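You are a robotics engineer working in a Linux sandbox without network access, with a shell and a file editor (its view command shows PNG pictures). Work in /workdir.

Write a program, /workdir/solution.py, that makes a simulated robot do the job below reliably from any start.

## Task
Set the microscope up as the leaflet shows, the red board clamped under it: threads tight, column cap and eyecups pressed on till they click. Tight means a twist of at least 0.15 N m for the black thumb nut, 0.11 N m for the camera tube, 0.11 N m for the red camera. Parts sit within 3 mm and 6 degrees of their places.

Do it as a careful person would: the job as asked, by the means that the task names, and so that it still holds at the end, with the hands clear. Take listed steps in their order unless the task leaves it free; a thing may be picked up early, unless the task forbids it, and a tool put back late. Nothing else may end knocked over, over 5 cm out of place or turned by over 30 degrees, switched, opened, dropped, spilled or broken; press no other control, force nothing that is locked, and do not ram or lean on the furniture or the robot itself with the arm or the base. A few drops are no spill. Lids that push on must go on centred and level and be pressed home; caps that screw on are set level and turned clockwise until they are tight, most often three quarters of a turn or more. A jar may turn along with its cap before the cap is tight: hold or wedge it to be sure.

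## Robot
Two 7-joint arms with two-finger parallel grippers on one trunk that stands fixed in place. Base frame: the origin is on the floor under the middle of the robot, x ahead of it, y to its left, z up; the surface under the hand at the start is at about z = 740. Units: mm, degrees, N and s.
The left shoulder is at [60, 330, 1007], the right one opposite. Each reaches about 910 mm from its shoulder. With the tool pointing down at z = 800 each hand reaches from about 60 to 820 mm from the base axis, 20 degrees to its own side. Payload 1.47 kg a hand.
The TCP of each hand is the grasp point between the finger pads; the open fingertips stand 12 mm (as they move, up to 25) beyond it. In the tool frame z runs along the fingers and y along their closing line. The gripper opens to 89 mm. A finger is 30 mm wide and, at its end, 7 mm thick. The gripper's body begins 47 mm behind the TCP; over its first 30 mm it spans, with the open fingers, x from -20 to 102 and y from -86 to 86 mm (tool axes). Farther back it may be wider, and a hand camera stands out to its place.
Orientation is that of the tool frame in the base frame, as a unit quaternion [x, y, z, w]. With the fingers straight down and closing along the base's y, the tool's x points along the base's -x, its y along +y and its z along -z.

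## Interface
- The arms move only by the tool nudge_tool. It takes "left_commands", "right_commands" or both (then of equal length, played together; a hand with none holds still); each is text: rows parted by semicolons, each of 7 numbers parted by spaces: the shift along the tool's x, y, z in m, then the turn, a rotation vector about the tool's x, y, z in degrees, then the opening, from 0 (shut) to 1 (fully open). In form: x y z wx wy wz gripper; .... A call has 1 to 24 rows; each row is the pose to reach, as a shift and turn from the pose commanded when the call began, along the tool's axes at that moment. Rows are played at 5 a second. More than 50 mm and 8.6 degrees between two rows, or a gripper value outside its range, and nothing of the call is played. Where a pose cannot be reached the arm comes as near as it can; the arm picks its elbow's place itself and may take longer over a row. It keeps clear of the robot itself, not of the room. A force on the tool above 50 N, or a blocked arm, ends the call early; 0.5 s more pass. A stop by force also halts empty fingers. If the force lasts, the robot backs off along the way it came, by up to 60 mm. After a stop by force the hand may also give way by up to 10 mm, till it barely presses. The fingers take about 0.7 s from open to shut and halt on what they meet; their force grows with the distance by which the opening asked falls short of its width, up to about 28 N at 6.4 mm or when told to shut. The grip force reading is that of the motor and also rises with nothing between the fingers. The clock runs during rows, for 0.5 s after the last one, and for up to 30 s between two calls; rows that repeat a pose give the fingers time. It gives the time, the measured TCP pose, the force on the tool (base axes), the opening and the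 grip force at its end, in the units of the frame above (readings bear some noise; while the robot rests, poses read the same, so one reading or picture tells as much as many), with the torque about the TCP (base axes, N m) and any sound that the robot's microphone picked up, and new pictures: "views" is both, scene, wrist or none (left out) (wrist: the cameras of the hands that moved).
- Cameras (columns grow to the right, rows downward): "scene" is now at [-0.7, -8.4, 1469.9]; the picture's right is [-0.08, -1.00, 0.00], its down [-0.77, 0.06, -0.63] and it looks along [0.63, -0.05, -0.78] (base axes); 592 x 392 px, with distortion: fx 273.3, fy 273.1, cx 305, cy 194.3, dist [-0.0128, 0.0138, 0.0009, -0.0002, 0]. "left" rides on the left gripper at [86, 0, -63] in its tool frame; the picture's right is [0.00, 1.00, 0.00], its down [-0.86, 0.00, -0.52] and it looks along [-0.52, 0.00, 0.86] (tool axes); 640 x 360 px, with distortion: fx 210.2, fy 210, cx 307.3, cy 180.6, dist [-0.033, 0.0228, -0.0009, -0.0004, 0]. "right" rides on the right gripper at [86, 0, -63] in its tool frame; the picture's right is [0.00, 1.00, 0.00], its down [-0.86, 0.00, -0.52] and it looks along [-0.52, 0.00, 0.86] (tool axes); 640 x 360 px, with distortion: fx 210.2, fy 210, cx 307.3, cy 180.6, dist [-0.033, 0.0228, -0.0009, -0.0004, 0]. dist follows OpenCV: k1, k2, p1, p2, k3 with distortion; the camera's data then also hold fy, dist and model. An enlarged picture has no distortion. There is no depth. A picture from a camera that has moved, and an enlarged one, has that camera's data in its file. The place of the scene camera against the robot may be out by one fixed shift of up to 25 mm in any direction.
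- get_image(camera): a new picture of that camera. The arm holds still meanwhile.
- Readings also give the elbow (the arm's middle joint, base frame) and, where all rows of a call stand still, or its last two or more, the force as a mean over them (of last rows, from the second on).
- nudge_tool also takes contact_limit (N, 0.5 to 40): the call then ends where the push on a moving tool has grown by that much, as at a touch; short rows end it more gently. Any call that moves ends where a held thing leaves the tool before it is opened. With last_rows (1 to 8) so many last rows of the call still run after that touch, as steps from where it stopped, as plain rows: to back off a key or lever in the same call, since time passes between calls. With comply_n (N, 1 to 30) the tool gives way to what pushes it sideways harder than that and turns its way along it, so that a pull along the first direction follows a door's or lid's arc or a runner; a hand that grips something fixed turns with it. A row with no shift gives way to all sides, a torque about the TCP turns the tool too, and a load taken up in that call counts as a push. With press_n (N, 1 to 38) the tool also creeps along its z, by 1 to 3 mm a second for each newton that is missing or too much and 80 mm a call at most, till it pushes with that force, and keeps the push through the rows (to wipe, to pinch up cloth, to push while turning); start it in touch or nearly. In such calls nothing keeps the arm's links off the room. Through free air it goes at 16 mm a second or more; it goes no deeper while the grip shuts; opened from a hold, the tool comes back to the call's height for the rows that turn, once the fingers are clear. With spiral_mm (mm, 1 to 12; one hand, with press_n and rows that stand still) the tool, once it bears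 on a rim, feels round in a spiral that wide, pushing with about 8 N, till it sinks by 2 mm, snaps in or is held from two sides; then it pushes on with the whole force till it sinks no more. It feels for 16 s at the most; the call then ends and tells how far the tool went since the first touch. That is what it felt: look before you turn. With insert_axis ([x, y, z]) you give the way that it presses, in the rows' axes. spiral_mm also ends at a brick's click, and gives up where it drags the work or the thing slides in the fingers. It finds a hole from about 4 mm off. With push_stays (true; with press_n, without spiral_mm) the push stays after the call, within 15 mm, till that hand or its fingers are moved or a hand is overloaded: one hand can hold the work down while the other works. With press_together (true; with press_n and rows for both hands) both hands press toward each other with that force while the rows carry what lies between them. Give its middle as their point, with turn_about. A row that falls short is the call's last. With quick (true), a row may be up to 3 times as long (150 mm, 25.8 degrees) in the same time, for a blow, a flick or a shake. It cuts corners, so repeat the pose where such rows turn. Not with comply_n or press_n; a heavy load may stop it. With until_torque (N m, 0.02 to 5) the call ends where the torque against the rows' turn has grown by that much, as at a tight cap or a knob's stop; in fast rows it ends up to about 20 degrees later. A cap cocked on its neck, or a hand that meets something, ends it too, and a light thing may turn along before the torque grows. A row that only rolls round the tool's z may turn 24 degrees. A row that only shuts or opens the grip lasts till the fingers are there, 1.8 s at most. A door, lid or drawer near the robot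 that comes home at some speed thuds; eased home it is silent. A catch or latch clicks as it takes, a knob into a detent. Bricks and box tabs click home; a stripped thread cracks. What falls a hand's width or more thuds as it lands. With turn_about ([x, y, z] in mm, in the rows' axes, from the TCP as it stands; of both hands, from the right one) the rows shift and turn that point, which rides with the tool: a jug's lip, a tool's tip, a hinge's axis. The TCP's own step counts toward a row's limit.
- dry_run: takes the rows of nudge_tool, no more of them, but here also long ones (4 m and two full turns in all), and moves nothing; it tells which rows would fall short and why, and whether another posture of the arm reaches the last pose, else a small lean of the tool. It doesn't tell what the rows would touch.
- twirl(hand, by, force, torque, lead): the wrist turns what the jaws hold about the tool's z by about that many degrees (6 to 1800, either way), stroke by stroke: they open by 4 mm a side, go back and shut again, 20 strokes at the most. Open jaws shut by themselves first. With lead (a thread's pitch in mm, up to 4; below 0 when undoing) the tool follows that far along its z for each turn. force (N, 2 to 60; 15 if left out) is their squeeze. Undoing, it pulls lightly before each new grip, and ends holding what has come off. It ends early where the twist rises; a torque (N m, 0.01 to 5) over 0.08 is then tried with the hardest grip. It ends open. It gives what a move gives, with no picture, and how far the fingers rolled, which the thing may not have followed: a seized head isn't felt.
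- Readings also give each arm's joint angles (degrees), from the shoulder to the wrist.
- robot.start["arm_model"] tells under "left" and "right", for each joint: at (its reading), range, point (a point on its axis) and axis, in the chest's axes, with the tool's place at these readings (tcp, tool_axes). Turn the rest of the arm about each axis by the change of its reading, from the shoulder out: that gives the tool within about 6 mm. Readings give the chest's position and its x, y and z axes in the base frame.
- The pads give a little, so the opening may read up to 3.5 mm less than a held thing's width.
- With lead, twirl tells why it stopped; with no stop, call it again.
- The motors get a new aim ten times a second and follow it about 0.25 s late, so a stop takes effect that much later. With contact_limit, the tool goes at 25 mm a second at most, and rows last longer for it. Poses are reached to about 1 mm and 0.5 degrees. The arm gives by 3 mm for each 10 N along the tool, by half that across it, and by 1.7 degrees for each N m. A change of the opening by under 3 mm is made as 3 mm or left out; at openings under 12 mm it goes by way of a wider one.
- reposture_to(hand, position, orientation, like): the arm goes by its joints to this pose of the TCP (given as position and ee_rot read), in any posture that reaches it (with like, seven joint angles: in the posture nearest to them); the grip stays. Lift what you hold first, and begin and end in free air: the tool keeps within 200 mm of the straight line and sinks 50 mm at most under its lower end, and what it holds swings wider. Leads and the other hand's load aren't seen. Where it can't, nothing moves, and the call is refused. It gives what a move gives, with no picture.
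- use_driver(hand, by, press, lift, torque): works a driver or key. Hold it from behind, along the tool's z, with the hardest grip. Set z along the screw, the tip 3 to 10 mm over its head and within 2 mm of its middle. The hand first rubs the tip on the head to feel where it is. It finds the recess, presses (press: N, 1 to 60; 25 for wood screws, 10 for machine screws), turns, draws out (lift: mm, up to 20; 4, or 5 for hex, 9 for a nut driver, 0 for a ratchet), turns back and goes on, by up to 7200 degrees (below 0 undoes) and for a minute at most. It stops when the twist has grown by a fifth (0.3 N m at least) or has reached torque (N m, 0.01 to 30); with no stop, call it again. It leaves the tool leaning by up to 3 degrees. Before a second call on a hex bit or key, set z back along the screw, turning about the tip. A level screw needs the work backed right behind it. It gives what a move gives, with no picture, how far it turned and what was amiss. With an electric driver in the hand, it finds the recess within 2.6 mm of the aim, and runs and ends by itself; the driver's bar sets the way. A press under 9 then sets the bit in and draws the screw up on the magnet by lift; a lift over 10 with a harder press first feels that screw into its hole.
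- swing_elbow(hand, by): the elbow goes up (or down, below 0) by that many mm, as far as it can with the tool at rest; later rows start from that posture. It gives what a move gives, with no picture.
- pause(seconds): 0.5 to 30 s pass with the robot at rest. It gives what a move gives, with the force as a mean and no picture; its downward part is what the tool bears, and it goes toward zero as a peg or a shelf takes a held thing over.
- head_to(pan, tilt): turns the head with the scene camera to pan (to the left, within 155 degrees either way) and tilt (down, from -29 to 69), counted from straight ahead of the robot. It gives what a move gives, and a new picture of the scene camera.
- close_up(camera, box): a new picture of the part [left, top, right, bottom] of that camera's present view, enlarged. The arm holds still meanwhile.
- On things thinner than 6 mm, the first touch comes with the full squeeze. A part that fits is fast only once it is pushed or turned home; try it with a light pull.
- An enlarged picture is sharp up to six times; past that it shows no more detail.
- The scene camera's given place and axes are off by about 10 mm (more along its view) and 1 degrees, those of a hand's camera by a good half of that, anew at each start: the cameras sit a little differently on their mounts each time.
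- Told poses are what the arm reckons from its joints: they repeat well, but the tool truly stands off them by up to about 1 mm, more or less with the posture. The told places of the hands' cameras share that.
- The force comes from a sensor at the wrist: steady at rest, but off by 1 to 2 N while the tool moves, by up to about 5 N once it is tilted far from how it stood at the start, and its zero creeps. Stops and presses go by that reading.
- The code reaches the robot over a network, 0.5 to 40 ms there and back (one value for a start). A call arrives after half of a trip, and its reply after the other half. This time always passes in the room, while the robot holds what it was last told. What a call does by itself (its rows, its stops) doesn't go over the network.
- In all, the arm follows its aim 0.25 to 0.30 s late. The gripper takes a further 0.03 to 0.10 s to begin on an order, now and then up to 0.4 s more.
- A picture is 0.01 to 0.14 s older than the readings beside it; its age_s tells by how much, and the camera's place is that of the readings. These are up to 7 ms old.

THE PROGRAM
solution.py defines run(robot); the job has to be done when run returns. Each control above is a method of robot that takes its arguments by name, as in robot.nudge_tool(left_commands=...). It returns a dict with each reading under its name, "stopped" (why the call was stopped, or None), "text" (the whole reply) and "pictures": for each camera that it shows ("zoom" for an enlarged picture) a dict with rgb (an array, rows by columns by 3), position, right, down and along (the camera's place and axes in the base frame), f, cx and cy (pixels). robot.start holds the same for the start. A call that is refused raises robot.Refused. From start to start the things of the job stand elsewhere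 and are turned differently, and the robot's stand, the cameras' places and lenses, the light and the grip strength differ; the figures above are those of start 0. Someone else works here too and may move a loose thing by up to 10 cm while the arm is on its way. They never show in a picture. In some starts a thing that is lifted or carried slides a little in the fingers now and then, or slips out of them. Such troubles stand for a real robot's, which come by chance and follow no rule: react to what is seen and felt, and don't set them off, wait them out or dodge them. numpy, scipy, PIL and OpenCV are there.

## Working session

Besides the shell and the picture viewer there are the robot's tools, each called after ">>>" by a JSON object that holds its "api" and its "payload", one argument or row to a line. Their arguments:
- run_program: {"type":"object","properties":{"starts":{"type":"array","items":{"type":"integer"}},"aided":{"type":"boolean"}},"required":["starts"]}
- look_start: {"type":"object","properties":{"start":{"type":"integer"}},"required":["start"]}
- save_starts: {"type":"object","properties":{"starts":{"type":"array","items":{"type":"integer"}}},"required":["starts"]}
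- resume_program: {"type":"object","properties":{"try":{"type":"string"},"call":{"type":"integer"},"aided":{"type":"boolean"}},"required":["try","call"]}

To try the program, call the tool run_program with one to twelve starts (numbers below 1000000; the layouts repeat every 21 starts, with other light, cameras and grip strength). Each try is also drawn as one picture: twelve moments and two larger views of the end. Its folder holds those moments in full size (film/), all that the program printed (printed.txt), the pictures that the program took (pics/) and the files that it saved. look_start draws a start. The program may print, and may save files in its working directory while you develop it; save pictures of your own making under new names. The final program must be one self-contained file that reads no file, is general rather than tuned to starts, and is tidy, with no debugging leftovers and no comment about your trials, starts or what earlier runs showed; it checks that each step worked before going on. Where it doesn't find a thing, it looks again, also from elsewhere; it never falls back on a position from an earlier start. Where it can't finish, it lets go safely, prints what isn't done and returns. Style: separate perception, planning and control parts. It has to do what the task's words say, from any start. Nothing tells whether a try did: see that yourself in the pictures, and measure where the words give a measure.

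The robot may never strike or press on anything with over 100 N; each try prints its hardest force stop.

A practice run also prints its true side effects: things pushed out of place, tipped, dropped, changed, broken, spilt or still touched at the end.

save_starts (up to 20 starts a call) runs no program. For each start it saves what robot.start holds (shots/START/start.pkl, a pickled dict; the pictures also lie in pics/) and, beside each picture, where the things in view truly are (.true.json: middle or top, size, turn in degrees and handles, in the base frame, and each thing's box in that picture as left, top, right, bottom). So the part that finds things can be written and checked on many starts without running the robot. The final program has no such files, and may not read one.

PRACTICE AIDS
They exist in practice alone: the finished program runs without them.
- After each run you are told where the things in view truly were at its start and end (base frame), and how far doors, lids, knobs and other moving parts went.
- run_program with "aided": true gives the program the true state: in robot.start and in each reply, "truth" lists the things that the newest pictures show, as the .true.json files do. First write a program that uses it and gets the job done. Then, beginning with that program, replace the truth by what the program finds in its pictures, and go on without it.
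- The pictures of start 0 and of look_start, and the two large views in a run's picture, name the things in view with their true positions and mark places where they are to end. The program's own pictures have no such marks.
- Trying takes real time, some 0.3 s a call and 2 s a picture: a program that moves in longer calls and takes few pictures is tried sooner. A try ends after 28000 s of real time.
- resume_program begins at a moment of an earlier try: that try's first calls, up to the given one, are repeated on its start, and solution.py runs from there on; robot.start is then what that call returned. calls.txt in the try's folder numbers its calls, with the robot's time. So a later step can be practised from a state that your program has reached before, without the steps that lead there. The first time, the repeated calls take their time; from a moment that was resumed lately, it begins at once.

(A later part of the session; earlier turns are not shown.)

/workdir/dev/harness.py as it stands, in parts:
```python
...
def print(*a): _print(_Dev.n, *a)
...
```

```bash
cd /workdir/dev; cat harness.py build.py ed.py rp.py p4.py h1.py; cat lg.sh lc.sh
```

```text
# ---------------- development harness (not part of the final program) ----------------
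import pickle as _pk, base64 as _b64, time as _tm, traceback as _tb, zlib as _z
np.set_printoptions(precision=1, suppress=True, linewidth=200)
class _Dev:
    limit = 6000; n = 0; replies = []; states = {}; shots = []; f = None; t0 = _tm.time(); job = None; npic = 0; quiet = False; hush = False
def say(*a):
    if _Dev.f: _print(*a, file=_Dev.f, flush=True)
def _v(a, k=1): return '(' + ' '.join('%.*f' % (k, x) for x in a) + ')'
class _Rec:
    def __init__(s, robot): s.robot = robot; s.start = robot.start; s.Refused = robot.Refused
    def __getattr__(s, name):
        def call(**k):
            _Dev.n += 1
            try: r = getattr(s.robot, name)(**k)
            except s.Refused as e:
                _Dev.replies.append((name, k, str(e))); say('  #%d REFUSED' % _Dev.n, name, e); raise
            q = dict(r); q['pictures'] = {c: {a: b for a, b in p.items() if a != 'rgb'} for c, p in r.get('pictures', {}).items()}
            _Dev.replies.append((name, k, q))
            if name == 'close_up':
                _Dev.npic += 1; r['pictures']['zoom']['index'] = _Dev.npic - 1
            h = k.get('hand') or ('left' if 'left_commands' in k else 'right' if 'right_commands' in k else None)
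            if h and h + '_position' in r and not _Dev.hush:
                extra = [l for l in r['text'].split('\n') if l and not l.startswith(('left_', 'right_', 'time', 'chest', 'head pan')) and 'joints allow' not in l and ('hardest press' not in l or l != getattr(_Dev, 'hard', '') and not setattr(_Dev, 'hard', l))]
                opts = {a: b for a, b in k.items() if not a.endswith('commands') and a not in ('hand', 'position', 'orientation', 'like', 'insert_axis')}
                say('  #%d t%.0f %s %s%s p%s F%s T%s w%.1f g%.0f %s %s' % (_Dev.n, r['time'], name[:5], h[0], k.get(h + '_commands', '').count(';') + 1, _v(r[h + '_position']), _v(r[h + '_wrist_force']), _v(r[h + '_ft_torque'], 2), r[h + '_grip_width'], r[h + '_grip_force'], opts or '', ' | '.join(extra).replace('the force on the tool changed by as much as was asked; the commanded pose now lies on the row\'s line, as far along as the tool got', 'TOUCH')[:400]))
            return r
        return call
def _state(job):
    sc = job.scene
    return dict(n=_Dev.n, npic=_Dev.npic, things=[(t.kind.name, t.frame.tolist()) for t in sc.things], placed={k: sc.things.index(t) for k, t in sc.placed.items()}, outline=sc.outline.tolist(),
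                hands=[dict(mount=h.camera.mount.tolist(), colour=h.camera.table_colour.tolist(), aim=h.aim.tolist(), opening=h.opening, offset=h.camera.offset.tolist(), focal=h.camera.focal, middle=h.camera.middle.tolist()) for h in job.hands.values()], surveys=job.surveys)
def _restore(job, st):
    sc = job.scene; sc.things = [Thing(KINDS[n], np.array(f)) for n, f in st['things']]; sc.placed = {k: sc.things[i] for k, i in st['placed'].items()}; sc.outline = np.array(st['outline'])
    for h, d in zip(job.hands.values(), st['hands']):
        h.camera.mount[:] = d['mount']; h.camera.table_colour = np.array(d['colour']); h.aim = np.array(d['aim']); h.opening = d['opening']; h.camera.offset = np.array(d['offset']); h.camera.focal = d['focal']; h.camera.middle = np.array(d['middle'])
    _Dev.n = st['n']; job.surveys = st.get('surveys', 1)
_vinit = View.__init__
def _vi(s, picture, *a):
    _vinit(s, picture, *a); s.index = picture.get('index'); s.meta = ({**{k: v for k, v in picture.items() if k != 'rgb'}, 'position': s.told[:3, 3]}, a[1])
View.__init__ = _vi
_fit = fit_edges
def fit_edges(*a, **k):
    _Dev.q = _fit(*a, **k); _Dev.qs.append(_Dev.q); return _Dev.q
_Dev.qs = []
def _shot(tag, views, things, prior=None):
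    for v in views: _Dev.shots.append(dict(tag=tag, n=_Dev.n, index=v.index, meta=v.meta, mount=v.mount.copy(), colour=v.camera.table_colour, prior=prior, things=[(t.kind.name, t.frame.copy()) for t in things], others=[(t.kind.name, t.frame.copy()) for t in _Dev.job.scene.others(*things)]))
def _wrap(cls, name):
    def deco(f):
        if not hasattr(cls, name): return
        old = getattr(cls, name)
        def new(*a, **k):
            _Dev.qs = []; return f(old, *a, **k)
        setattr(cls, name, new)
    return deco
def _qs(): return 'q' + _v(_Dev.qs[-9:], 2)
@_wrap(Scene, 'refit')
def _(old, s, thing, views):
    f = thing.frame.copy(); r = old(s, thing, views); _shot('lie ' + thing.kind.name, views[-1:], [thing], (f, len(views)))
    say(' refit', thing.kind.name, r, _v(thing.centre), 'tilt %.1f' % angle_between(thing.frame[:3, 2], Z), 'd', _v(thing.centre - carry(f, thing.shape.centre)), 'a%.1f' % thing.kind.apart(f, thing.frame)[1], _qs(), 'shot', len(_Dev.shots) - 1); return r
@_wrap(Scene, 'refit_held')
def _(old, s, thing, view):
    f = thing.frame.copy(); r = old(s, thing, view); _shot('held ' + thing.kind.name, [view], [thing], f)
    say(' held', r, _v(twist_of(inverse(view.tool) @ thing.frame @ inverse(f) @ view.tool)), _qs(), 'shot', len(_Dev.shots) - 1); return r
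@_wrap(Scene, 'refit_stand')
def _(old, s, views):
    r = old(s, views); _shot('stand', views, list(s.placed.values()))
    say(' stand', r, 'base', _v(twist_of(s.placed['base'].frame)), _qs(), 'shot', len(_Dev.shots) - 1); return r
@_wrap(Scene, 'refit_placed')
def _(old, s, things, views, play):
    thing = things[0]; f = thing.frame.copy(); r = old(s, things, views, play); _shot('placed', views[-1:] if play[0] > 2 else views[:1], things, f)
    say(' placed', thing.kind.name, _v(twist_of(inverse(f) @ thing.frame)), _qs(), 'shot', len(_Dev.shots) - 1); return r
_ti = Trouble.__init__
def _tinit(s, *a): _ti(s, *a); say(' !! TROUBLE', *a); 0
Trouble.__init__ = _tinit
_print = print
def print(*a): _print(_Dev.n, *a)
_Dev.step = ''
@_wrap(Scene, 'find_loose')
def _(old, s, kinds, views):
    t = _tm.time(); r = old(s, kinds, views); _shot('survey', views, s.things)
    say(' survey %.0fs' % (_tm.time() - t), r, len(s.things), '; '.join('%s%s t%.0f' % (t.kind.name, _v(t.centre, 0), angle_between(t.frame[:3, 2], Z)) for t in s.things if t not in s.placed.values()), 'shot', len(_Dev.shots) - 1)
    say(' mounts', [_v(twist_of(h.camera.mount), 2) for h in _Dev.job.hands.values()]); return r
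def _desc(l):
    def v(x):
        s = l.limb.state(x.tool); return '(%d,%d,%d l%d r%d o%d)' % (*x.frame[:3, 3], np.hypot(*s[3:5]), l.limb.roll(x.tool)[1], x.opening)
    return '%s w%d g%d/%.1f %s>%s' % (l.limb.name, l.grasp.width, angle_between(l.grasp.tool[:3, 2], -Z), l.grasp.cost, v(l.pick), v(l.put))
@_wrap(Planner, 'first_leg')
def _(old, s, thing, *a, **k):
    t = _tm.time(); r = old(s, thing, *a, **k); say(' plan %.1fs' % (_tm.time() - t), thing.kind.name, r and _desc(r)); return r
_lower = lower
def lower(*a):
    r = _lower(*a); say(' lower left %.1f' % r); return r
_insert = insert
def insert(hand, target, axis, *a):
    r = _insert(hand, target, axis, *a); say(' insert', r, _v(hand.frame[:3, 3] - target[:3, 3])); return r
@_wrap(Screwing, 'run')
def _(old, s):
    _Dev.hush = True; s.log = []; n = _Dev.n; z = s.start.copy()
    r = None
    try: r = old(s); return r
    finally:
        _Dev.hush = False; say(' screw', r and round(r, 3), 'idle', _v(np.mean(s.idles[-5:] or [[0]], axis=0), 2), 'calls %d-%d' % (n, _Dev.n), 'strokes', len(s.log), 'angle %.0f' % s.angle, 'went', _v(carry(inverse(z), s.start[:3, 3])), 'twists', ' '.join('%.0f' % (100 * t) for t in s.twists[-50:]), 'F', ' '.join(s.log[:2] + s.log[-3:]))
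@_wrap(Screwing, 'regrip')
def _(old, s):
    s.log.append(_v(s.hand.force - s.free, 0)); return old(s)
@_wrap(Job, 'check')
def _(old, s, hand, thing, step):
    def rel(): seat = s.seat_of(step); return _v(twist_of(inverse(seat) @ thing.kind.nearest(thing.frame, seat)))
    felt = rel()
    try: return old(s, hand, thing, step)
    finally: say(' check', 'felt', felt, 'seen', rel(), 'at', _v(thing.centre))
@_wrap(Job, 'do')
def _(old, s, step):
    if step.name in s.scene.placed: return True
    _Dev.step = step.name; _Dev.states.setdefault(step.name, _state(s)); say('== %s  call %d  real %.0fs' % (step.name, _Dev.n, _tm.time() - _Dev.t0))
    if step.name == UNTIL: raise SystemExit
    try: return old(s, step)
    finally: _truth(s)
def _truth(job):
    robot = job.hands['left'].robot
    if 'truth' not in robot.start: return
    T = robot.get_image(camera='scene')['truth']; T = T['things'] if isinstance(T, dict) else T; b = job.scene.placed['base'].frame
    say(' TRUTH', '; '.join('%s %g,%g,%g y%g t%g' % (t['name'].split()[-1], *t['centre'], t.get('yaw', 0), t.get('tilt', 0)) for t in T if abs(t['centre'][0] - b[0, 3] - 20) < 115 and abs(t['centre'][1] - b[1, 3]) < 115))
@_wrap(Job, '__init__')
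def _(old, s, robot):
    old(s, robot); _Dev.job = s
@_wrap(Job, 'first_survey')
def _(old, s):
    return _restore(s, STATE) if STATE else old(s)
_run = run
def run(robot):
    if not _Dev.f: _Dev.f = open('log.txt', 'w')
    import faulthandler, signal
    faulthandler.dump_traceback_later(_Dev.limit + 300, exit=True, file=_Dev.f)
    def _late(*a): say('WATCHDOG', ''.join(_tb.format_stack()[-8:])); raise SystemExit
    with suppress(Exception): signal.signal(signal.SIGALRM, _late); signal.alarm(_Dev.limit)
    rec = _Rec(robot); start = dict(robot.start)
    if STATE: start['pictures'] = {n: dict(f=210, cx=320, cy=180, position=np.zeros(3)) for n in ('left', 'right')}; rec.start = start
    try: _run(rec)
    except SystemExit: pass
    except Exception: say(_tb.format_exc()); print(_tb.format_exc()[-300:])
    finally:
        faulthandler.cancel_dump_traceback_later()
        with suppress(Exception): signal.alarm(0)
        start['pictures'] = {c: {a: b for a, b in p.items() if a != 'rgb'} for c, p in start['pictures'].items()}
        if not _Dev.quiet: _pk.dump(dict(start=start, replies=_Dev.replies, states=_Dev.states, shots=_Dev.shots, resumed=STATE), open('rec.pkl', 'wb'))
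        print('calls', _Dev.n, 'placed', len(_Dev.job.scene.placed) - 1, 'real %.0fs' % (_tm.time() - _Dev.t0))
"""build.py final | build.py dev [until=STEP] [from=RUN_DIR_PREFIX:STEP] [extra=FILE]"""
import sys,glob,pickle
src=''.join(open(f).read() for f in sorted(glob.glob('/workdir/src/*.py')))
if sys.argv[1]=='dev':
    o=dict(a.split('=',1) for a in sys.argv[2:]); st=None
    if 'from' in o:
        r,step=o['from'].split(':'); d=glob.glob('/workdir/runs/%s*'%r)[0]
        st=pickle.load(open(d+'/rec.pkl','rb'))['states'][step]; print('resume try',d.split('/')[-1],'call',st['n'])
    src+='\nUNTIL=%r\nSTATE=%r\nSKIP=%r\n'%(o.get('until'),st,o.get('skip','').split(','))+open('/workdir/dev/harness.py').read()
    if 'extra' in o: src+=open(o['extra']).read()
open('/workdir/solution.py','w').write(src); compile(src,'solution.py','exec')
def sub(f,*pairs):
    p='/workdir/'+(f if '/' in f else 'src/'+f); s=open(p).read()
    for a,b in zip(pairs[::2],pairs[1::2]):
        assert s.count(a)==1,(f,s.count(a),a)
        s=s.replace(a,b)
    open(p,'w').write(s)
def between(f,a,b,new):
    "replace from a up to (not including) b"
    p='/workdir/'+(f if '/' in f else 'src/'+f); s=open(p).read()
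    assert s.count(a)==1,(f,s.count(a),a)
    i=s.index(a); j=s.index(b,i+len(a)) if b else len(s)
    open(p,'w').write(s[:i]+new+s[j:])
"""rp.py RUN [STEP [UNTIL]]: replays a recorded try offline through the present code (log to stdout)"""
import sys,glob,pickle,numpy as np
from PIL import Image
d=sorted(glob.glob('/workdir/runs/%s*'%sys.argv[1]))[0]; R=pickle.load(open(d+'/rec.pkl','rb'))
Zs=sorted(glob.glob(d+'/pics/*_zoom.png'),key=lambda f:int(f.split('/')[-1].split('_')[0])); Zs=Zs[len(Zs)-sum(x[0]=='close_up' for x in R['replies']):]
n0=R['resumed']['n'] if R['resumed'] else 0
st=R['states'][sys.argv[2]] if len(sys.argv)>2 and sys.argv[2]!='-' else R['resumed']
class Refused(Exception): pass
class Fake:
    Refused=Refused
    def __init__(s):
        s.i=st['n']-n0 if st else 0; s.k=sum(x[0]=='close_up' for x in R['replies'][:s.i])
        s.start=dict(R['start'])
        for x in R['replies'][:s.i]:
            if isinstance(x[2],dict) and 'left_position' in x[2]: s.start=dict(x[2])
    def __getattr__(s,name):
        def call(**k):
            if s.i>=len(R['replies']): raise SystemExit
            n,_,q=R['replies'][s.i]
            if n!=name: print('DIVERGED at',s.i+n0+1,name,'vs',n); raise SystemExit
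            s.i+=1
            if isinstance(q,str): raise Refused(q)
            q=dict(q)
            if n=='close_up': q['pictures']={'zoom':dict(q['pictures']['zoom'],rgb=np.array(Image.open(Zs[s.k]).convert('RGB')))}; s.k+=1
            return q
        return call
ns={'UNTIL':sys.argv[3] if len(sys.argv)>3 else None,'STATE':st,'__name__':'__main__'}
for f in sorted(glob.glob('/workdir/src/*.py'))+['/workdir/dev/harness.py']: exec(compile(open(f).read(),f,'exec'),ns)
D=ns['_Dev']; D.f=sys.stdout; D.quiet=True; F=Fake(); D.npic=F.k
ns['run'](F)
pickle.dump(D.shots,open('/tmp/shots.pkl','wb'))
"""p4.py RUN STEP [shot]: replays the planning of a step with the scene of a state or of a survey shot"""
from sh import *
import lib, collections
def world(r,step,shot=None):
    R=rec(r); st=R['states'][step]; sc=Scene(); sc.outline=np.array(st['outline'])
    sc.things=[Thing(KINDS[n],np.array(f)) for n,f in st['things']]; sc.placed={k:sc.things[i] for k,i in st['placed'].items()}
    if shot is not None:
        s=R['shots'][shot]; T=[Thing(KINDS[n],f) for n,f in s['things']+s['others']]
        sc.placed={k:min((t for t in T if t.kind is p.kind),key=lambda t:np.linalg.norm(t.centre-p.centre)) for k,p in sc.placed.items()}; sc.things=T
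    for t in sc.things: t.frame=frame_of(twist_of(t.frame))
    S=R['start']; limbs=[Limb(n,Joints(S['arm_model'][n],S['chest position'])) for n in ('left','right')]
    return sc,Planner(limbs,sc),[s for s in STEPS if s.name==step][0]
def desc(l):
    def v(x):
        s=l.limb.state(x.tool); return '(%d,%d,%d l%d r%d o%d)'%(*x.frame[:3,3],np.hypot(*s[3:5]),l.limb.roll(x.tool)[1],x.opening)
    return '%s w%d g%d/%.1f %s>%s'%(l.limb.name,l.grasp.width,angle_between(l.grasp.tool[:3,2],-Z),l.grasp.cost,v(l.pick),v(l.put))
def trace(verbose=True):
    why=[]; ow=lib.find_way; oc=Limb.copes; op=Planner.passable; orr=RouteSearch.route
    def fw(*a):
        r=ow(*a); why.append('way' if r is not None else 'NOWAY'); return r
    def cp(s,frames,bodies):
        r=oc(s,frames,bodies)
        if not r:
            A,P=(np.array(t) for t in zip(*s.joints.follow(frames))); sp=np.minimum(A-s.joints.low,s.joints.high-A); i,j=np.unravel_index(sp.argmin(),sp.shape)
            fa=np.insert(np.linspace(P[:,4],P[:,3],7,axis=1),3,55,axis=2)
            why.append('spare %.0f j%d=%.0f @%.0f%% j6min %.0f clear %.0f room %.0f'%(sp.min(),j+1,A[i,j],100*i/len(A),A[:,5].min(),clearance(fa,bodies,30).min(),clearance(fa,s.UNSEEN_ROOM,30).min()))
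        return r
    def ps(s,leg,b):
        why.clear(); t=time.time(); r=op(s,leg,b)
        if verbose: print('   ','ok ' if r else 'BAD',desc(leg),' '.join(why),'%.1fs'%(time.time()-t),flush=True)
        return r
    def rt(s,*a):
        t=time.time(); print('  route',s.kind.name,len(s.stations),'stations; holds at source',np.isfinite(s.costs[0]).sum(),'goal',np.isfinite(s.costs[1]).sum(),flush=True); r=orr(s,*a); print('  ->%.1f'%r[0],r[1] and desc(r[1]),'visits',len(s.visits),'left at source',np.isfinite(s.costs[0]).sum(),'%.0fs'%(time.time()-t),flush=True); return r
    lib.find_way=fw; Limb.copes=cp; Planner.passable=ps; RouteSearch.route=rt
if __name__=='__main__':
    sc,P,step=world(sys.argv[1],sys.argv[2],int(sys.argv[3]) if len(sys.argv)>3 else None); trace()
    for t in P.things_for(step)[:1]:
        print(t.kind.name,t.centre,'tilt',angle_between(t.frame[:3,2],Z),'near',[(o.kind.name,o.centre.round()) for o in sc.others(t) if o.distance([t.centre])[0]<110])
        P.first_leg(t,step,sc.others(t))
from sh import *
import time, lib
old=lib.scout_edges
def se(*a):
    qs.append(old(*a)); return qs[-1]
lib.scout_edges=se
for r in sys.argv[1:]:
  R=rec(r)
  for i,s in enumerate(R['shots']):
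    if s['tag'].startswith('held') and 'eyecup' not in s['tag']:
        v=view_of_shot(r,R,s); v.camera.table_colour=s['colour']; sc=Scene(); sc.things=[Thing(KINDS[n],f) for n,f in s['others']]
        t=Thing(KINDS[s['things'][0][0]],s['prior']); f=t.frame.copy(); qs=[]
        t0=time.time(); ok=sc.refit_held(t,v)
        tw=twist_of(inverse(v.tool)@t.frame@inverse(f)@v.tool)
        if len(qs)>1: print(r,i,t.kind.name,ok,tw[[0,2,4]].round(1),np.round(qs,2),'%.1fs'%(time.time()-t0))
#!/bin/bash
# lg.sh RUN [from-pattern] [to-pattern]
f=$(ls -d /workdir/runs/$1* | head -1)/log.txt
sed -n "/${2:-== }/,/${3:-ZZZZ}/p" $f | grep -v '^ *File\|^    \|^Traceback' | cut -c1-${W:-300}
#!/bin/bash
# condensed log: drops free moves
W=${W:-230} ./lg.sh "$1" "$2" "$3" | grep -v "repos\|mounts\|survey [0-9]" | awk '/^  #/ && !/[{|]/ && !/ [lr]1 / {next} {print}' | sed "s/stops so far: [0-9]*, the hardest at [0-9]* N//; s/{'contact_limit': \([0-9]*\)}/c\1/; s/stopped in row \([0-9]*\) ([a-z]* hand):/row\1/; s/ nudge//; s/ shot / s/" | cut -c1-${W:-230}
```

```bash
cd /workdir/dev; cat shm.py sh.py lib.py d3.py mock.py p1.py| head -330; ls ../runs/020_start2; ls ../shots | head -30
```

```text
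"""shm.py RUN:shot[r] ... [gN] [cN]: overlays from several runs"""
from sh import *
g=1.5; ims=[]; C=3
for a in sys.argv[1:]:
    if a[0]=='g': g=float(a[1:]); continue
    if a[0]=='c': C=int(a[1:]); continue
    r,k=a.split(':'); R=rec(r)
    for k in k.split(','):
        s=R['shots'][int(k.rstrip('r'))]; v=view_of_shot(r,R,s); T=[Thing(KINDS[n],f) for n,f in s['things']]; O=[Thing(KINDS[n],f) for n,f in s['others']]
        im=overlay(v,[] if k[-1]=='r' else T,others=O,gain=g); im=cv2.resize(im,(560,315),interpolation=cv2.INTER_AREA); cv2.putText(im,'%s %s %s'%(r,k,s['tag']),(4,14),0,.5,(255,255,0),1); ims.append(im)
mont(ims,min(len(ims),C))
"""sh.py RUN shot... [raw] [gN] : overlays of logged fits"""
from lib import *
from PIL import Image
def rundir(r): return sorted(glob.glob('/workdir/runs/%s*'%r))[0]
def rec(r): return pickle.load(open(rundir(r)+'/rec.pkl','rb'))
def zooms(r): return sorted(glob.glob(rundir(r)+'/pics/*_zoom.png'),key=lambda f:int(f.split('/')[-1].split('_')[0]))
def view_of_shot(r,R,s):
    Zs=zooms(r); n=sum(x[0]=='close_up' for x in R['replies'])
    p=dict(s['meta'][0]); p['rgb']=np.array(Image.open(Zs[len(Zs)-n+s['index']]).convert('RGB'))
    c=Camera(p,pose()); c.offset=np.zeros(3); c.mount[:]=s['mount']; return View(p,c,s['meta'][1])
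if __name__=='__main__':
    r=sys.argv[1]; R=rec(r); ims=[]; g=1.3
    if 'rp' in sys.argv: R['shots']=pickle.load(open('/tmp/shots.pkl','rb'))
    for a in sys.argv[2:]:
        if a[0]=='g': g=float(a[1:])
    for a in sys.argv[2:]:
        if not a[0].isdigit(): continue
        s=R['shots'][int(a.rstrip('r'))]; v=view_of_shot(r,R,s); T=[Thing(KINDS[n],f) for n,f in s['things']]; O=[Thing(KINDS[n],f) for n,f in s['others']]
        im=overlay(v,[] if a[-1]=='r' else T,others=O,gain=g); cv2.putText(im,'%s %s #%d'%(a,s['tag'],s['n']),(4,14),0,.5,(255,255,0),1); ims.append(im)
    mont(ims,min(len(ims),3 if len(ims)!=4 else 2))
import glob,sys,pickle,time,json
sys.path.insert(0,'/workdir/dev')
def load_src(ns,upto='99'):
    for f in sorted(glob.glob('/workdir/src/*.py')):
        if f.split('/')[-1][:2]<=upto: exec(compile(open(f).read(),f,'exec'),ns)
load_src(globals())
from mont import mont
np.set_printoptions(precision=2,suppress=True,linewidth=170)
def log(n): return pickle.load(open(glob.glob('/workdir/runs/%03d_*/log.pkl'%n)[0],'rb'))
def overlay(view,bodies,k=1,crop=None,others=(),flip=True,gain=1.0):
    im=cv2.resize((255*(view.rgb/255.)**(1/gain)).astype(np.uint8),None,fx=k,fy=k,interpolation=cv2.INTER_CUBIC); al=[]
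    for b in bodies:
        i,l,t,_,_=visible_edges(b,view,[o for o in list(bodies)+list(others) if o is not b])
        if not len(l): continue
        P=carry(b.frame,l); uv=view.project(P); al.append(uv)
        d=t@b.frame[:3,:3].T*b.shape.spacing*.2
        for a,c in zip(view.project(P-d),view.project(P+d)):
            cv2.line(im,tuple(np.round(((a+.5)*k-.5)*16).astype(int).tolist()),tuple(np.round(((c+.5)*k-.5)*16).astype(int).tolist()),(0,255,0),1,cv2.LINE_AA,4)
    if crop and al:
        uv=np.vstack(al); c=(uv.min(0)+uv.max(0))/2*k; h=max((uv.max(0)-uv.min(0)).max()*k/2*1.12,20)
        s=crop/2/h; im=cv2.warpAffine(im,np.array([[s,0,crop/2-s*c[0]],[0,s,crop/2-s*c[1]]]),(crop,crop),flags=cv2.INTER_AREA if s<1 else cv2.INTER_LINEAR)
    return im[::-1,::-1].copy() if flip else im
"""d3.py RUN...: survey detector on recorded runs"""
from sh import *
for r in sys.argv[1:]:
    R=rec(r); S=[s for s in R['shots'] if s['tag']=='survey'][:12]; V=[view_of_shot(r,R,s) for s in S]
    st=R['states']['holder']
    for i,v in enumerate(V): v.camera.table_colour=np.array(st['hands'][i//6]['colour'])
    sc=Scene(); sc.things=[Thing(KINDS[n],np.array(f)) for n,f in st['things'] if not KINDS[n].loose]; sc.placed={'base':[t for t in sc.things if t.kind.name=='base'][0]}; sc.outline=np.array(st['outline'])
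    t=time.time(); ok=sc.find_loose([KINDS[s.kind] for s in STEPS],V)
    print(r,ok,'%.0fs'%(time.time()-t),len(sc.things),[(t.kind.name,t.centre.round().tolist(),round(angle_between(t.frame[:3,2],Z)),round(t.kind.unrest(t.frame))) for t in sc.things if t.kind.unrest(t.frame)>1 or t.kind.name=='sleeve'])
"""mock.py START [seed]: control flow against a kinematic mock with stubbed perception; with a seed, random troubles"""
import sys,glob,pickle,numpy as np,os
os.chdir('/tmp')
ns={'UNTIL':None,'STATE':None,'__name__':'__main__'}
for f in sorted(glob.glob('/workdir/src/*.py')): exec(compile(open(f).read(),f,'exec'),ns)
globals().update({k:v for k,v in ns.items() if k[0]!='_'})
s=int(sys.argv[1]); rng=np.random.default_rng(int(sys.argv[2])) if len(sys.argv)>2 else None
def odd(p): return rng is not None and rng.random()<p
W=[]
def ff(sc,v,f):
    for x in v: x.camera.table_colour=np.ones(3)
    T=[Thing(KINDS[n],f) for n,f in pickle.load(open('/workdir/dev/det/%d.pkl'%s,'rb'))]; sc.outline=pickle.load(open('/workdir/dev/det/o%d.pkl'%s,'rb'))
    sc.things=list(T); sc.placed={'base':[t for t in T if t.kind.name=='base'][0]}
    for t in T:
        if t.kind.loose:
            if t.kind.name!='arm' and t.kind.unrest(t.frame)<8: t.frame=t.kind.righted(t.kind.levelled(t.frame))
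            sc.settle(t,t.centre+Z); W.append((t,t.frame))
def fl(sc,k,v):
    for t,f in W:
        if t not in sc.things: t.frame=f; sc.things.append(t)
    return True
def rf(sc,t,v): sc.sighted.add(t); return not odd(.03)
Scene.find_fixtures=ff; Scene.find_loose=fl; Scene.refit=rf; Scene.refit_held=lambda *a:not odd(.1); Scene.refit_stand=lambda *a:not odd(.03); Scene.refit_placed=lambda *a:0.1 if odd(.15) else .8
class Refused(Exception): pass
class Fake:
    Refused=Refused
    def __init__(s):
        s.p={'left':shift(344,186,1105)@DOWN,'right':shift(437,-152,1016)@DOWN}; s.w={'left':88.8,'right':88.8}; s.t=0; s.turned=0; s.start=s.reply(); s.start.update({k:v for k,v in pickle.load(open('/workdir/shots/0/start.pkl','rb')).items() if k in ('arm_model','chest position')}); s.start['pictures']={n:dict(f=210,cx=320,cy=180,position=(s.p[n]@HAND_CAMERA)[:3,3]) for n in s.p}
    def reply(s,text='',stopped=None):
        r=dict(text=text,stopped=stopped,time=s.t)
        for n,p in s.p.items(): r.update({n+'_position':p[:3,3],n+'_ee_rot':Rotation.from_matrix(p[:3,:3]).as_quat(),n+'_wrist_force':[0,0,0],n+'_ft_torque':[0,0,max(0,s.turned-500)*.003*(s.w[n]<50)],n+'_grip_width':s.w[n],n+'_grip_force':0})
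        return r
    def nudge_tool(s,**k):
        n='left' if 'left_commands' in k else 'right'; R=np.array([r.split() for r in k[n+'_commands'].split(';')],float); assert len(R)<=24
        F=[pose()]+[frame_of(r[:6]*(1000,1000,1000,1,1,1)) for r in R]
        for a,b in zip(F,F[1:]): d,g=gap(a,b); assert d<=50 and g<=8.6,(d,g)
        job=ns['_Dev'].job; s.t+=.5+.2*len(R); stop=None; text='heard: snap' if k.get('press_n',0)>20 else ''
        if 'contact_limit' in k and job.hands[n].load and job.leg.put.station.step and R[-1,2]>0.004 and k['contact_limit']==5: F=F[:-4]; stop='touch'
        if 'contact_limit' in k and odd(.03): F=F[:1]; stop='touch'
        s.p[n]=s.p[n]@F[-1]; s.w[n]=R[-1,6]*WIDEST or job.leg.grasp.width
        if job.hands[n].load: s.w[n]=job.leg.grasp.width
        if len(R)==3 and not job.hands[n].load and s.w[n]<26: text='heard: snap'
        if 'until_torque' in k: s.turned+=85
        elif s.turned and not R[-1,6]: s.turned+=3
        if R[-1,6]>.9: s.turned=0
        if job.hands[n].load and odd(.01): text=stop='the held thing left the tool'
        return s.reply(text,stop)
    def reposture_to(s,**k): return s.reply()
    def close_up(s,camera,box):
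        c=s.p[camera]@HAND_CAMERA; return dict(text='',pictures={'zoom':dict(rgb=np.zeros((360,640,3),np.uint8),f=600,cx=320,cy=180,position=c[:3,3],right=c[:3,0],down=c[:3,1],along=c[:3,2])})
exec(compile(open('/workdir/dev/harness.py').read(),'harness','exec'),ns)
ns['_Dev'].f=open('/tmp/mock%s.log'%''.join(sys.argv[2:]),'w'); ns['_Dev'].quiet=True; F=Fake(); ns['run'](F); print('robot time',F.t)
from lib import *
ST=pickle.load(open('/workdir/shots/0/start.pkl','rb'))
LIMBS=[Limb(n,Joints(ST['arm_model'][n],ST['chest position'])) for n in ('left','right')]
def desc(l):
    def v(x):
        s=l.limb.state(x.tool); return '(%d,%d l%d r%d o%d)'%(x.frame[0,3],x.frame[1,3],np.hypot(*s[3:5]),l.limb.roll(x.tool)[1],x.opening)
    return '%s %s g%d/%.1f %s>%s'%(l.thing.kind.name,l.limb.name[0],angle_between(l.grasp.tool[:3,2],-Z),l.grasp.cost,v(l.pick),v(l.put))
def scene(s):
    sc=Scene(); sc.things=[Thing(KINDS[n],f) for n,f in pickle.load(open('det/%d.pkl'%s,'rb'))]; sc.outline=pickle.load(open('det/o%d.pkl'%s,'rb'))
    sc.placed={'base':[t for t in sc.things if t.kind.name=='base'][0]}
    for t in sc.things:
        if t.kind.loose and t.kind.name!='arm' and (t.kind.unrest(t.frame)<8 or t.kind.name=='clamp'): t.frame=t.kind.righted(t.kind.levelled(t.frame))
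        if t.kind.loose: sc.settle(t,t.centre+Z)
    return sc
def sim(s,full):
    sc=scene(s); P=Planner(LIMBS,sc); o=[]; t00=time.time(); costs=[]
    old=P.route
    def route(*a,**k):
        r=old(*a,**k); costs.append(round(float(r[0]),1)); return r
    P.route=route
    for st in STEPS:
        if st.name=='arm':
            U=P.open_steps()[1:]
            for _ in range(2):
                U=[u for u in U if P.is_urgent(u)]; V=[]
                for later in U[::-1]:
                    t0=time.time(); costs.clear(); l=P.early_leg(later)
                    if l: l.thing.frame=l.put.frame
                    else: V.append(later)
                    o.append('EARLY %s %s %s %.0fs'%(later.name,l and desc(l),costs,time.time()-t0))
                U=V
        t0=time.time(); txt=[]; costs.clear()
        for _ in range(5):
            l=P.next_leg(st)
            if not l: txt.append('NO ROUTE' if P.things_for(st) else 'MISSING'); break
            txt.append(desc(l)); l.thing.frame=l.put.frame
            if l.put.station.step: break
        th=l.thing if l else (P.things_for(st)+[Thing(KINDS[st.kind],pose())])[0]
        if th not in sc.things: sc.things.append(th)
        th.frame=sc.placed[st.parent].frame@st.seat; sc.placed[st.name]=th
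        if st.press and l:
            f=P.pressing_frame(l.limb,th,st.press,l.put.tool); txt[-1]+=' press '+('NONE' if f is None else '%d'%angle_between(f[:3,2],-th.frame[:3,2]))
        if full or not l or len(txt)>1 or costs[0]>9 or 'NONE' in txt[-1]: o.append('%s: %s %s %.0fs'%(st.name,' | '.join(txt),costs,time.time()-t0))
    n=[len(list(P.survey_frames(l,k))) for k in range(3) for l in LIMBS]
    print(s,sc.placed['base'].frame[:2,3].round(),n,'%.0fs'%(time.time()-t00),'\n   '+'\n   '.join(o),flush=True)
if __name__=='__main__':
    for s in map(int,sys.argv[1:]): sim(s,len(sys.argv)==2)
calls.txt
film
film.png
log.txt
pics
printed.txt
rec.pkl
solution.py
0
1
10
11
12
13
14
15
16
17
18
19
2
3
4
5
6
7
8
9
```

```bash
cd /workdir/runs; for s in 0 1 2 3 4 5 6 7 8 9 10 11; do echo "--- $s"; cat 020_start$s/printed.txt | cut -c1-150 | head -20; grep '^==' 020_start$s/log.txt | tail -1; done
```

```text
--- 0
297 right nut: it slipped out of the fingers
340 right nut: it slipped out of the fingers
633 zoom: it slipped out of the fingers
672 zoom: the fingers did not get hold of it
713 zoom: the fingers did not get hold of it
754 zoom: it slipped out of the fingers
812 head: it is not where it was
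numpy/linalg/_linalg.py:2828: RuntimeWarning: overflow 
  s = (x.conj() * x).real
solution.py:41: RuntimeWarning: overflow encountered in matmul
  return pose(-frame[:3, :3].T @ frame[:3, 3], frame[:3, :3].T)
solution.py:60: RuntimeWarning: invalid value encountered in matmul
  twist = twist_of(inverse(first) @ second)
numpy/linalg/_linalg.py:2431: RuntimeWarning: invalid v
  r = _umath_linalg.det(a, signature=signature)
881 ~~^^^^^^^^^^^^^^^^^^^^^^^^
    raise LinAlgError("SVD did not converge")
numpy.linalg.LinAlgError: SVD did not converge

== head  call 808  real 3230s
--- 1
== left eyepiece  call 585  real 2572s
--- 2
486 right lamp: it is not where it was
520 right lamp: it is not where it was
554 right lamp: it is not where it was
704 head: it does not sit in its place
741 head: it is not where it was
777 head: it is not found, or no hand can take it
805 head: it is not found, or no hand can take it
835 head: it is not found, or no hand can take it
863 head: it is not found, or no hand can take it
864 Stopped: it is not found, or no hand can take it.
864 Not done: head; left eyepiece; right eyepiece; left eyecup; right eyecup; tube; camera; left lamp; right lamp
864 calls 864 placed 10 real 3513s
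== head  call 677  real 3040s
--- 3
592 "scipy/spatial/transform/_rotation.pyx", line 1143, in scipy.spatial.transform._rotation.Rotation.from_matrix
ValueError: Non-positive determinant (left-handed or null coordinate frame) in rotation matrix 0: [[ 8.0e+91 -1.7e+76 -5.0e+91]
 [ 1.0e+90 -2.2e+74 -6.3e+89]
 [-5.0e+91  1.1e+76  3.1e+91]].

592 calls 592 placed 11 real 2244s
== left eyepiece  call 574  real 2190s
--- 4
42 holder: it is not found, or no hand can take it
72 holder: it is not found, or no hand can take it
100 holder: it is not found, or no hand can take it
128 holder: it is not found, or no hand can take it
158 holder: it is not found, or no hand can take it
186 holder: it is not found, or no hand can take it
187 Stopped: it is not found, or no hand can take it.
187 Not done: holder; board; left clamp; right clamp; left nut; right nut; sleeve; arm; cap; zoom; head; left eyepiece; right eyepiece; left eyecup; r
187 calls 187 placed 0 real 1436s
== holder  call 36  real 418s
--- 5
348 right nut: it is no longer on its thread
384 right nut: it is not found, or no hand can take it
527 right nut: it is no longer on its thread
579 right nut: it is no longer on its thread
583 Stopped: a move was refused: row 1 steps farther than a row can; nothing moved.
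583 Not done: right nut; sleeve; arm; cap; zoom; head; left eyepiece; right eyepiece; left eyecup; right eyecup; tube; camera; left lamp; right lamp
583 calls 583 placed 5 real 2607s
== right nut  call 301  real 1122s
--- 6
280 right nut: it slipped out of the fingers
627 head: it does not sit in its place
650 head: it is not found, or no hand can take it
670 head: it is not found, or no hand can take it
692 head: it is not found, or no hand can take it
708 head: it is not found, or no hand can take it
728 head: it is not found, or no hand can take it
729 Stopped: it is not found, or no hand can take it.
729 Not done: head; left eyepiece; right eyepiece; left eyecup; right eyecup; tube; camera; left lamp; right lamp
729 calls 729 placed 10 real 2892s
== head  call 608  real 2220s
--- 7
564 cap: it does not go in
682 head: it does not sit in its place
703 head: it is not found, or no hand can take it
723 head: it is not found, or no hand can take it
745 head: it is not found, or no hand can take it
761 head: it is not found, or no hand can take it
781 head: it is not found, or no hand can take it
782 Stopped: it is not found, or no hand can take it.
782 Not done: head; left eyepiece; right eyepiece; left eyecup; right eyecup; tube; camera; left lamp; right lamp
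782 calls 782 placed 10 real 3800s
== head  call 658  real 3256s
--- 8
138 right clamp: it is not found, or no hand can take it
172 right clamp: it is not found, or no hand can take it
206 right clamp: it is not found, or no hand can take it
242 right clamp: it is not found, or no hand can take it
276 right clamp: it is not found, or no hand can take it
310 right clamp: it is not found, or no hand can take it
311 Stopped: it is not found, or no hand can take it.
311 Not done: right clamp; left nut; right nut; sleeve; arm; cap; zoom; head; left eyepiece; right eyepiece; left eyecup; right eyecup; tube; camera; 
311 calls 311 placed 3 real 1168s
== right clamp  call 132  real 800s
--- 9
542 cap: it is not found, or no hand can take it
572 cap: it is not found, or no hand can take it
600 cap: it is not found, or no hand can take it
733 head: it does not sit in its place
770 head: it is not where it was
802 head: it is not found, or no hand can take it
830 head: it is not found, or no hand can take it
860 head: it is not found, or no hand can take it
888 head: it is not found, or no hand can take it
889 Stopped: it is not found, or no hand can take it.
889 Not done: head; left eyepiece; right eyepiece; left eyecup; right eyecup; tube; camera; left lamp; right lamp
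889 calls 889 placed 10 real 3245s
== head  call 709  real 2797s
--- 10
75 holder: it slipped out of the fingers
497 sleeve: it slipped out of the fingers
645 zoom: the fingers did not get hold of it
688 zoom: it slipped out of the fingers
724 zoom: it is not found, or no hand can take it
752 zoom: it is not found, or no hand can take it
782 zoom: it is not found, or no hand can take it
810 zoom: it is not found, or no hand can take it
811 Stopped: it is not found, or no hand can take it.
811 Not done: zoom; head; left eyepiece; right eyepiece; left eyecup; right eyecup; tube; camera; left lamp; right lamp
811 calls 811 placed 9 real 3325s
== zoom  call 638  real 2181s
--- 11
281 right nut: it is no longer on its thread
317 right nut: it is not where it was
353 right nut: it is not found, or no hand can take it
387 right nut: it is not found, or no hand can take it
417 right nut: it is not found, or no hand can take it
445 right nut: it is not found, or no hand can take it
446 Stopped: it is not found, or no hand can take it.
446 Not done: right nut; sleeve; arm; cap; zoom; head; left eyepiece; right eyepiece; left eyecup; right eyecup; tube; camera; left lamp; right lamp
446 calls 446 placed 5 real 4689s
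== right nut  call 264  real 949s
```

```bash
cd /workdir/runs; for s in 0 1 2 3 5 6 7 9 10 11; do echo "--- $s"; grep 'TRUTH' 020_start$s/log.txt | sed -n '3,6p' | python3 -c "
import sys,re
for l in sys.stdin:
    print('  ', '; '.join(x.strip() for x in l.replace('TRUTH','').split(';') if re.search('clamp|holder|board',x)))
"; done; python3 -c "
import json
T=json.load(open('/workdir/shots/0/'+[f for f in __import__('os').listdir('/workdir/shots/0') if f.endswith('.true.json')][0])) if 0 else None
"; ls /workdir/shots/0 /workdir/shots/0/pics
```

```text
--- 0
   holder 603,-90,777 y-90 t0; board 603,-90,776 y-90 t0; clamp 603,-46,780 y92 t0
   holder 603,-90,777 y-90 t0; board 603,-89,776 y-90 t0; clamp 603,-46,780 y92 t0; clamp 603,-134,780 y-90 t0
   holder 602,-90,777 y-90 t0; board 602,-89,776 y-91 t0; clamp 603,-46,780 y90 t1; clamp 603,-133,780 y-96 t0
   holder 602,-89,777 y-90 t0; board 603,-89,776 y-90 t0; clamp 603,-46,780 y90 t1; clamp 603,-132,780 y-96 t1
--- 1
   holder 602,-40,777 y90 t0; board 602,-40,776 y-90 t0; clamp 603,4,780 y92 t0
   holder 602,-39,777 y90 t0; board 602,-40,776 y-90 t0; clamp 603,4,780 y92 t0; clamp 602,-82,780 y-90 t0
   holder 602,-40,777 y90 t0; board 602,-39,776 y-90 t0; clamp 602,4,780 y90 t1; clamp 603,-83,780 y-96 t0
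   holder 602,-39,777 y90 t0; board 603,-39,776 y-90 t0; clamp 602,4,780 y90 t1; clamp 604,-82,780 y-95 t1
--- 2
   holder 602,-39,777 y-90 t0; board 602,-40,776 y-90 t0; clamp 602,4,780 y90 t0
   holder 602,-39,777 y-90 t0; board 602,-40,776 y-90 t0; clamp 602,4,780 y90 t0; clamp 602,-83,780 y-89 t0
   holder 602,-40,777 y-90 t0; board 602,-40,776 y-91 t0; clamp 603,4,780 y89 t1; clamp 603,-83,780 y-96 t0
   holder 602,-39,777 y-90 t0; board 602,-39,776 y-91 t0; clamp 603,4,780 y89 t1; clamp 603,-83,780 y-96 t1
--- 3
   holder 602,-90,777 y90 t0; board 602,-90,776 y-90 t0; clamp 601,-47,780 y89 t0
   holder 602,-90,777 y90 t0; board 602,-90,776 y-90 t0; clamp 601,-47,780 y89 t0; clamp 601,-134,780 y-90 t0
   holder 602,-89,777 y90 t0; board 602,-89,776 y-91 t0; clamp 602,-46,780 y87 t1; clamp 603,-133,780 y-96 t0
   holder 602,-90,777 y90 t0; board 602,-90,776 y-91 t0; clamp 602,-47,780 y87 t1; clamp 603,-133,780 y-96 t1
--- 5
   holder 602,60,777 y90 t0; board 602,60,776 y-89 t0; clamp 602,104,780 y90 t0
   holder 602,60,777 y90 t0; board 602,60,776 y-90 t0; clamp 602,104,780 y90 t0; clamp 602,16,780 y90 t0
   holder 602,60,777 y90 t0; board 602,60,776 y-91 t0; clamp 603,104,780 y93 t1; clamp 603,17,780 y84 t0
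   holder 615,29,786 y42 t13; board 615,29,785 y-138 t13; clamp 647,59,786 y45 t12; clamp 583,0,792 y37 t13
--- 6
   holder 602,-40,777 y-90 t0; board 602,-40,776 y-90 t0; clamp 602,4,780 y90 t0
   holder 602,-40,777 y-90 t0; board 602,-40,776 y-90 t0; clamp 602,4,780 y90 t0; clamp 602,-83,780 y90 t0
   holder 602,-40,777 y-90 t0; board 602,-39,776 y-91 t0; clamp 602,4,780 y89 t1; clamp 603,-83,780 y84 t0
   holder 602,-40,777 y-90 t0; board 602,-40,776 y-91 t0; clamp 602,4,780 y89 t1; clamp 603,-83,780 y84 t1
--- 7
   holder 602,-40,777 y90 t0; board 602,-40,776 y90 t0; clamp 603,-85,780 y90 t0
   holder 602,-40,777 y90 t0; board 602,-40,776 y90 t0; clamp 603,-85,780 y90 t0; clamp 603,3,780 y91 t0
   holder 602,-39,777 y90 t0; board 602,-40,776 y90 t0; clamp 602,-83,780 y89 t1; clamp 601,4,780 y84 t0
   holder 602,-40,777 y90 t0; board 602,-40,776 y89 t0; clamp 602,-84,780 y88 t1; clamp 601,3,780 y84 t1
--- 9
   holder 602,61,777 y-90 t0; board 602,61,776 y-90 t0; clamp 602,105,780 y-92 t0
   holder 602,61,777 y-90 t0; board 602,61,776 y-90 t0; clamp 602,105,780 y-92 t0; clamp 602,16,780 y90 t0
   holder 602,61,777 y-90 t0; board 602,61,776 y-91 t0; clamp 602,104,780 y-93 t1; clamp 603,17,780 y84 t0
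   holder 602,60,777 y-90 t0; board 602,60,776 y-90 t0; clamp 602,103,780 y-93 t1; clamp 604,17,780 y85 t1
--- 10
   holder 602,-40,777 y-90 t0; board 602,-40,776 y-90 t0; clamp 601,4,780 y88 t0
   holder 602,-40,777 y-90 t0; board 602,-40,776 y-90 t0; clamp 601,4,780 y88 t0; clamp 601,-83,780 y-89 t0
   holder 602,-40,777 y-90 t0; board 602,-40,776 y-90 t0; clamp 602,4,780 y90 t1; clamp 603,-83,780 y-96 t0
   holder 602,-40,777 y-90 t0; board 602,-40,776 y-91 t0; clamp 602,4,780 y89 t1; clamp 603,-83,780 y-96 t1
--- 11
   holder 602,61,777 y-90 t0; board 602,61,776 y-90 t0; clamp 601,105,780 y-91 t0
   holder 602,61,777 y-90 t0; board 602,61,776 y-90 t0; clamp 601,105,780 y-90 t0; clamp 602,18,780 y-89 t0
   holder 602,60,777 y-90 t0; board 602,61,776 y-91 t0; clamp 602,105,780 y-92 t1; clamp 603,17,780 y-96 t0
   holder 602,61,777 y-90 t0; board 602,61,776 y-90 t0; clamp 601,105,780 y-91 t1; clamp 603,18,780 y-95 t0
/workdir/shots/0:
pics
start.pkl

/workdir/shots/0/pics:
000_left.json
000_left.png
000_left.true.json
000_right.json
000_right.png
000_right.true.json
000_scene.json
000_scene.png
000_scene.true.json
```

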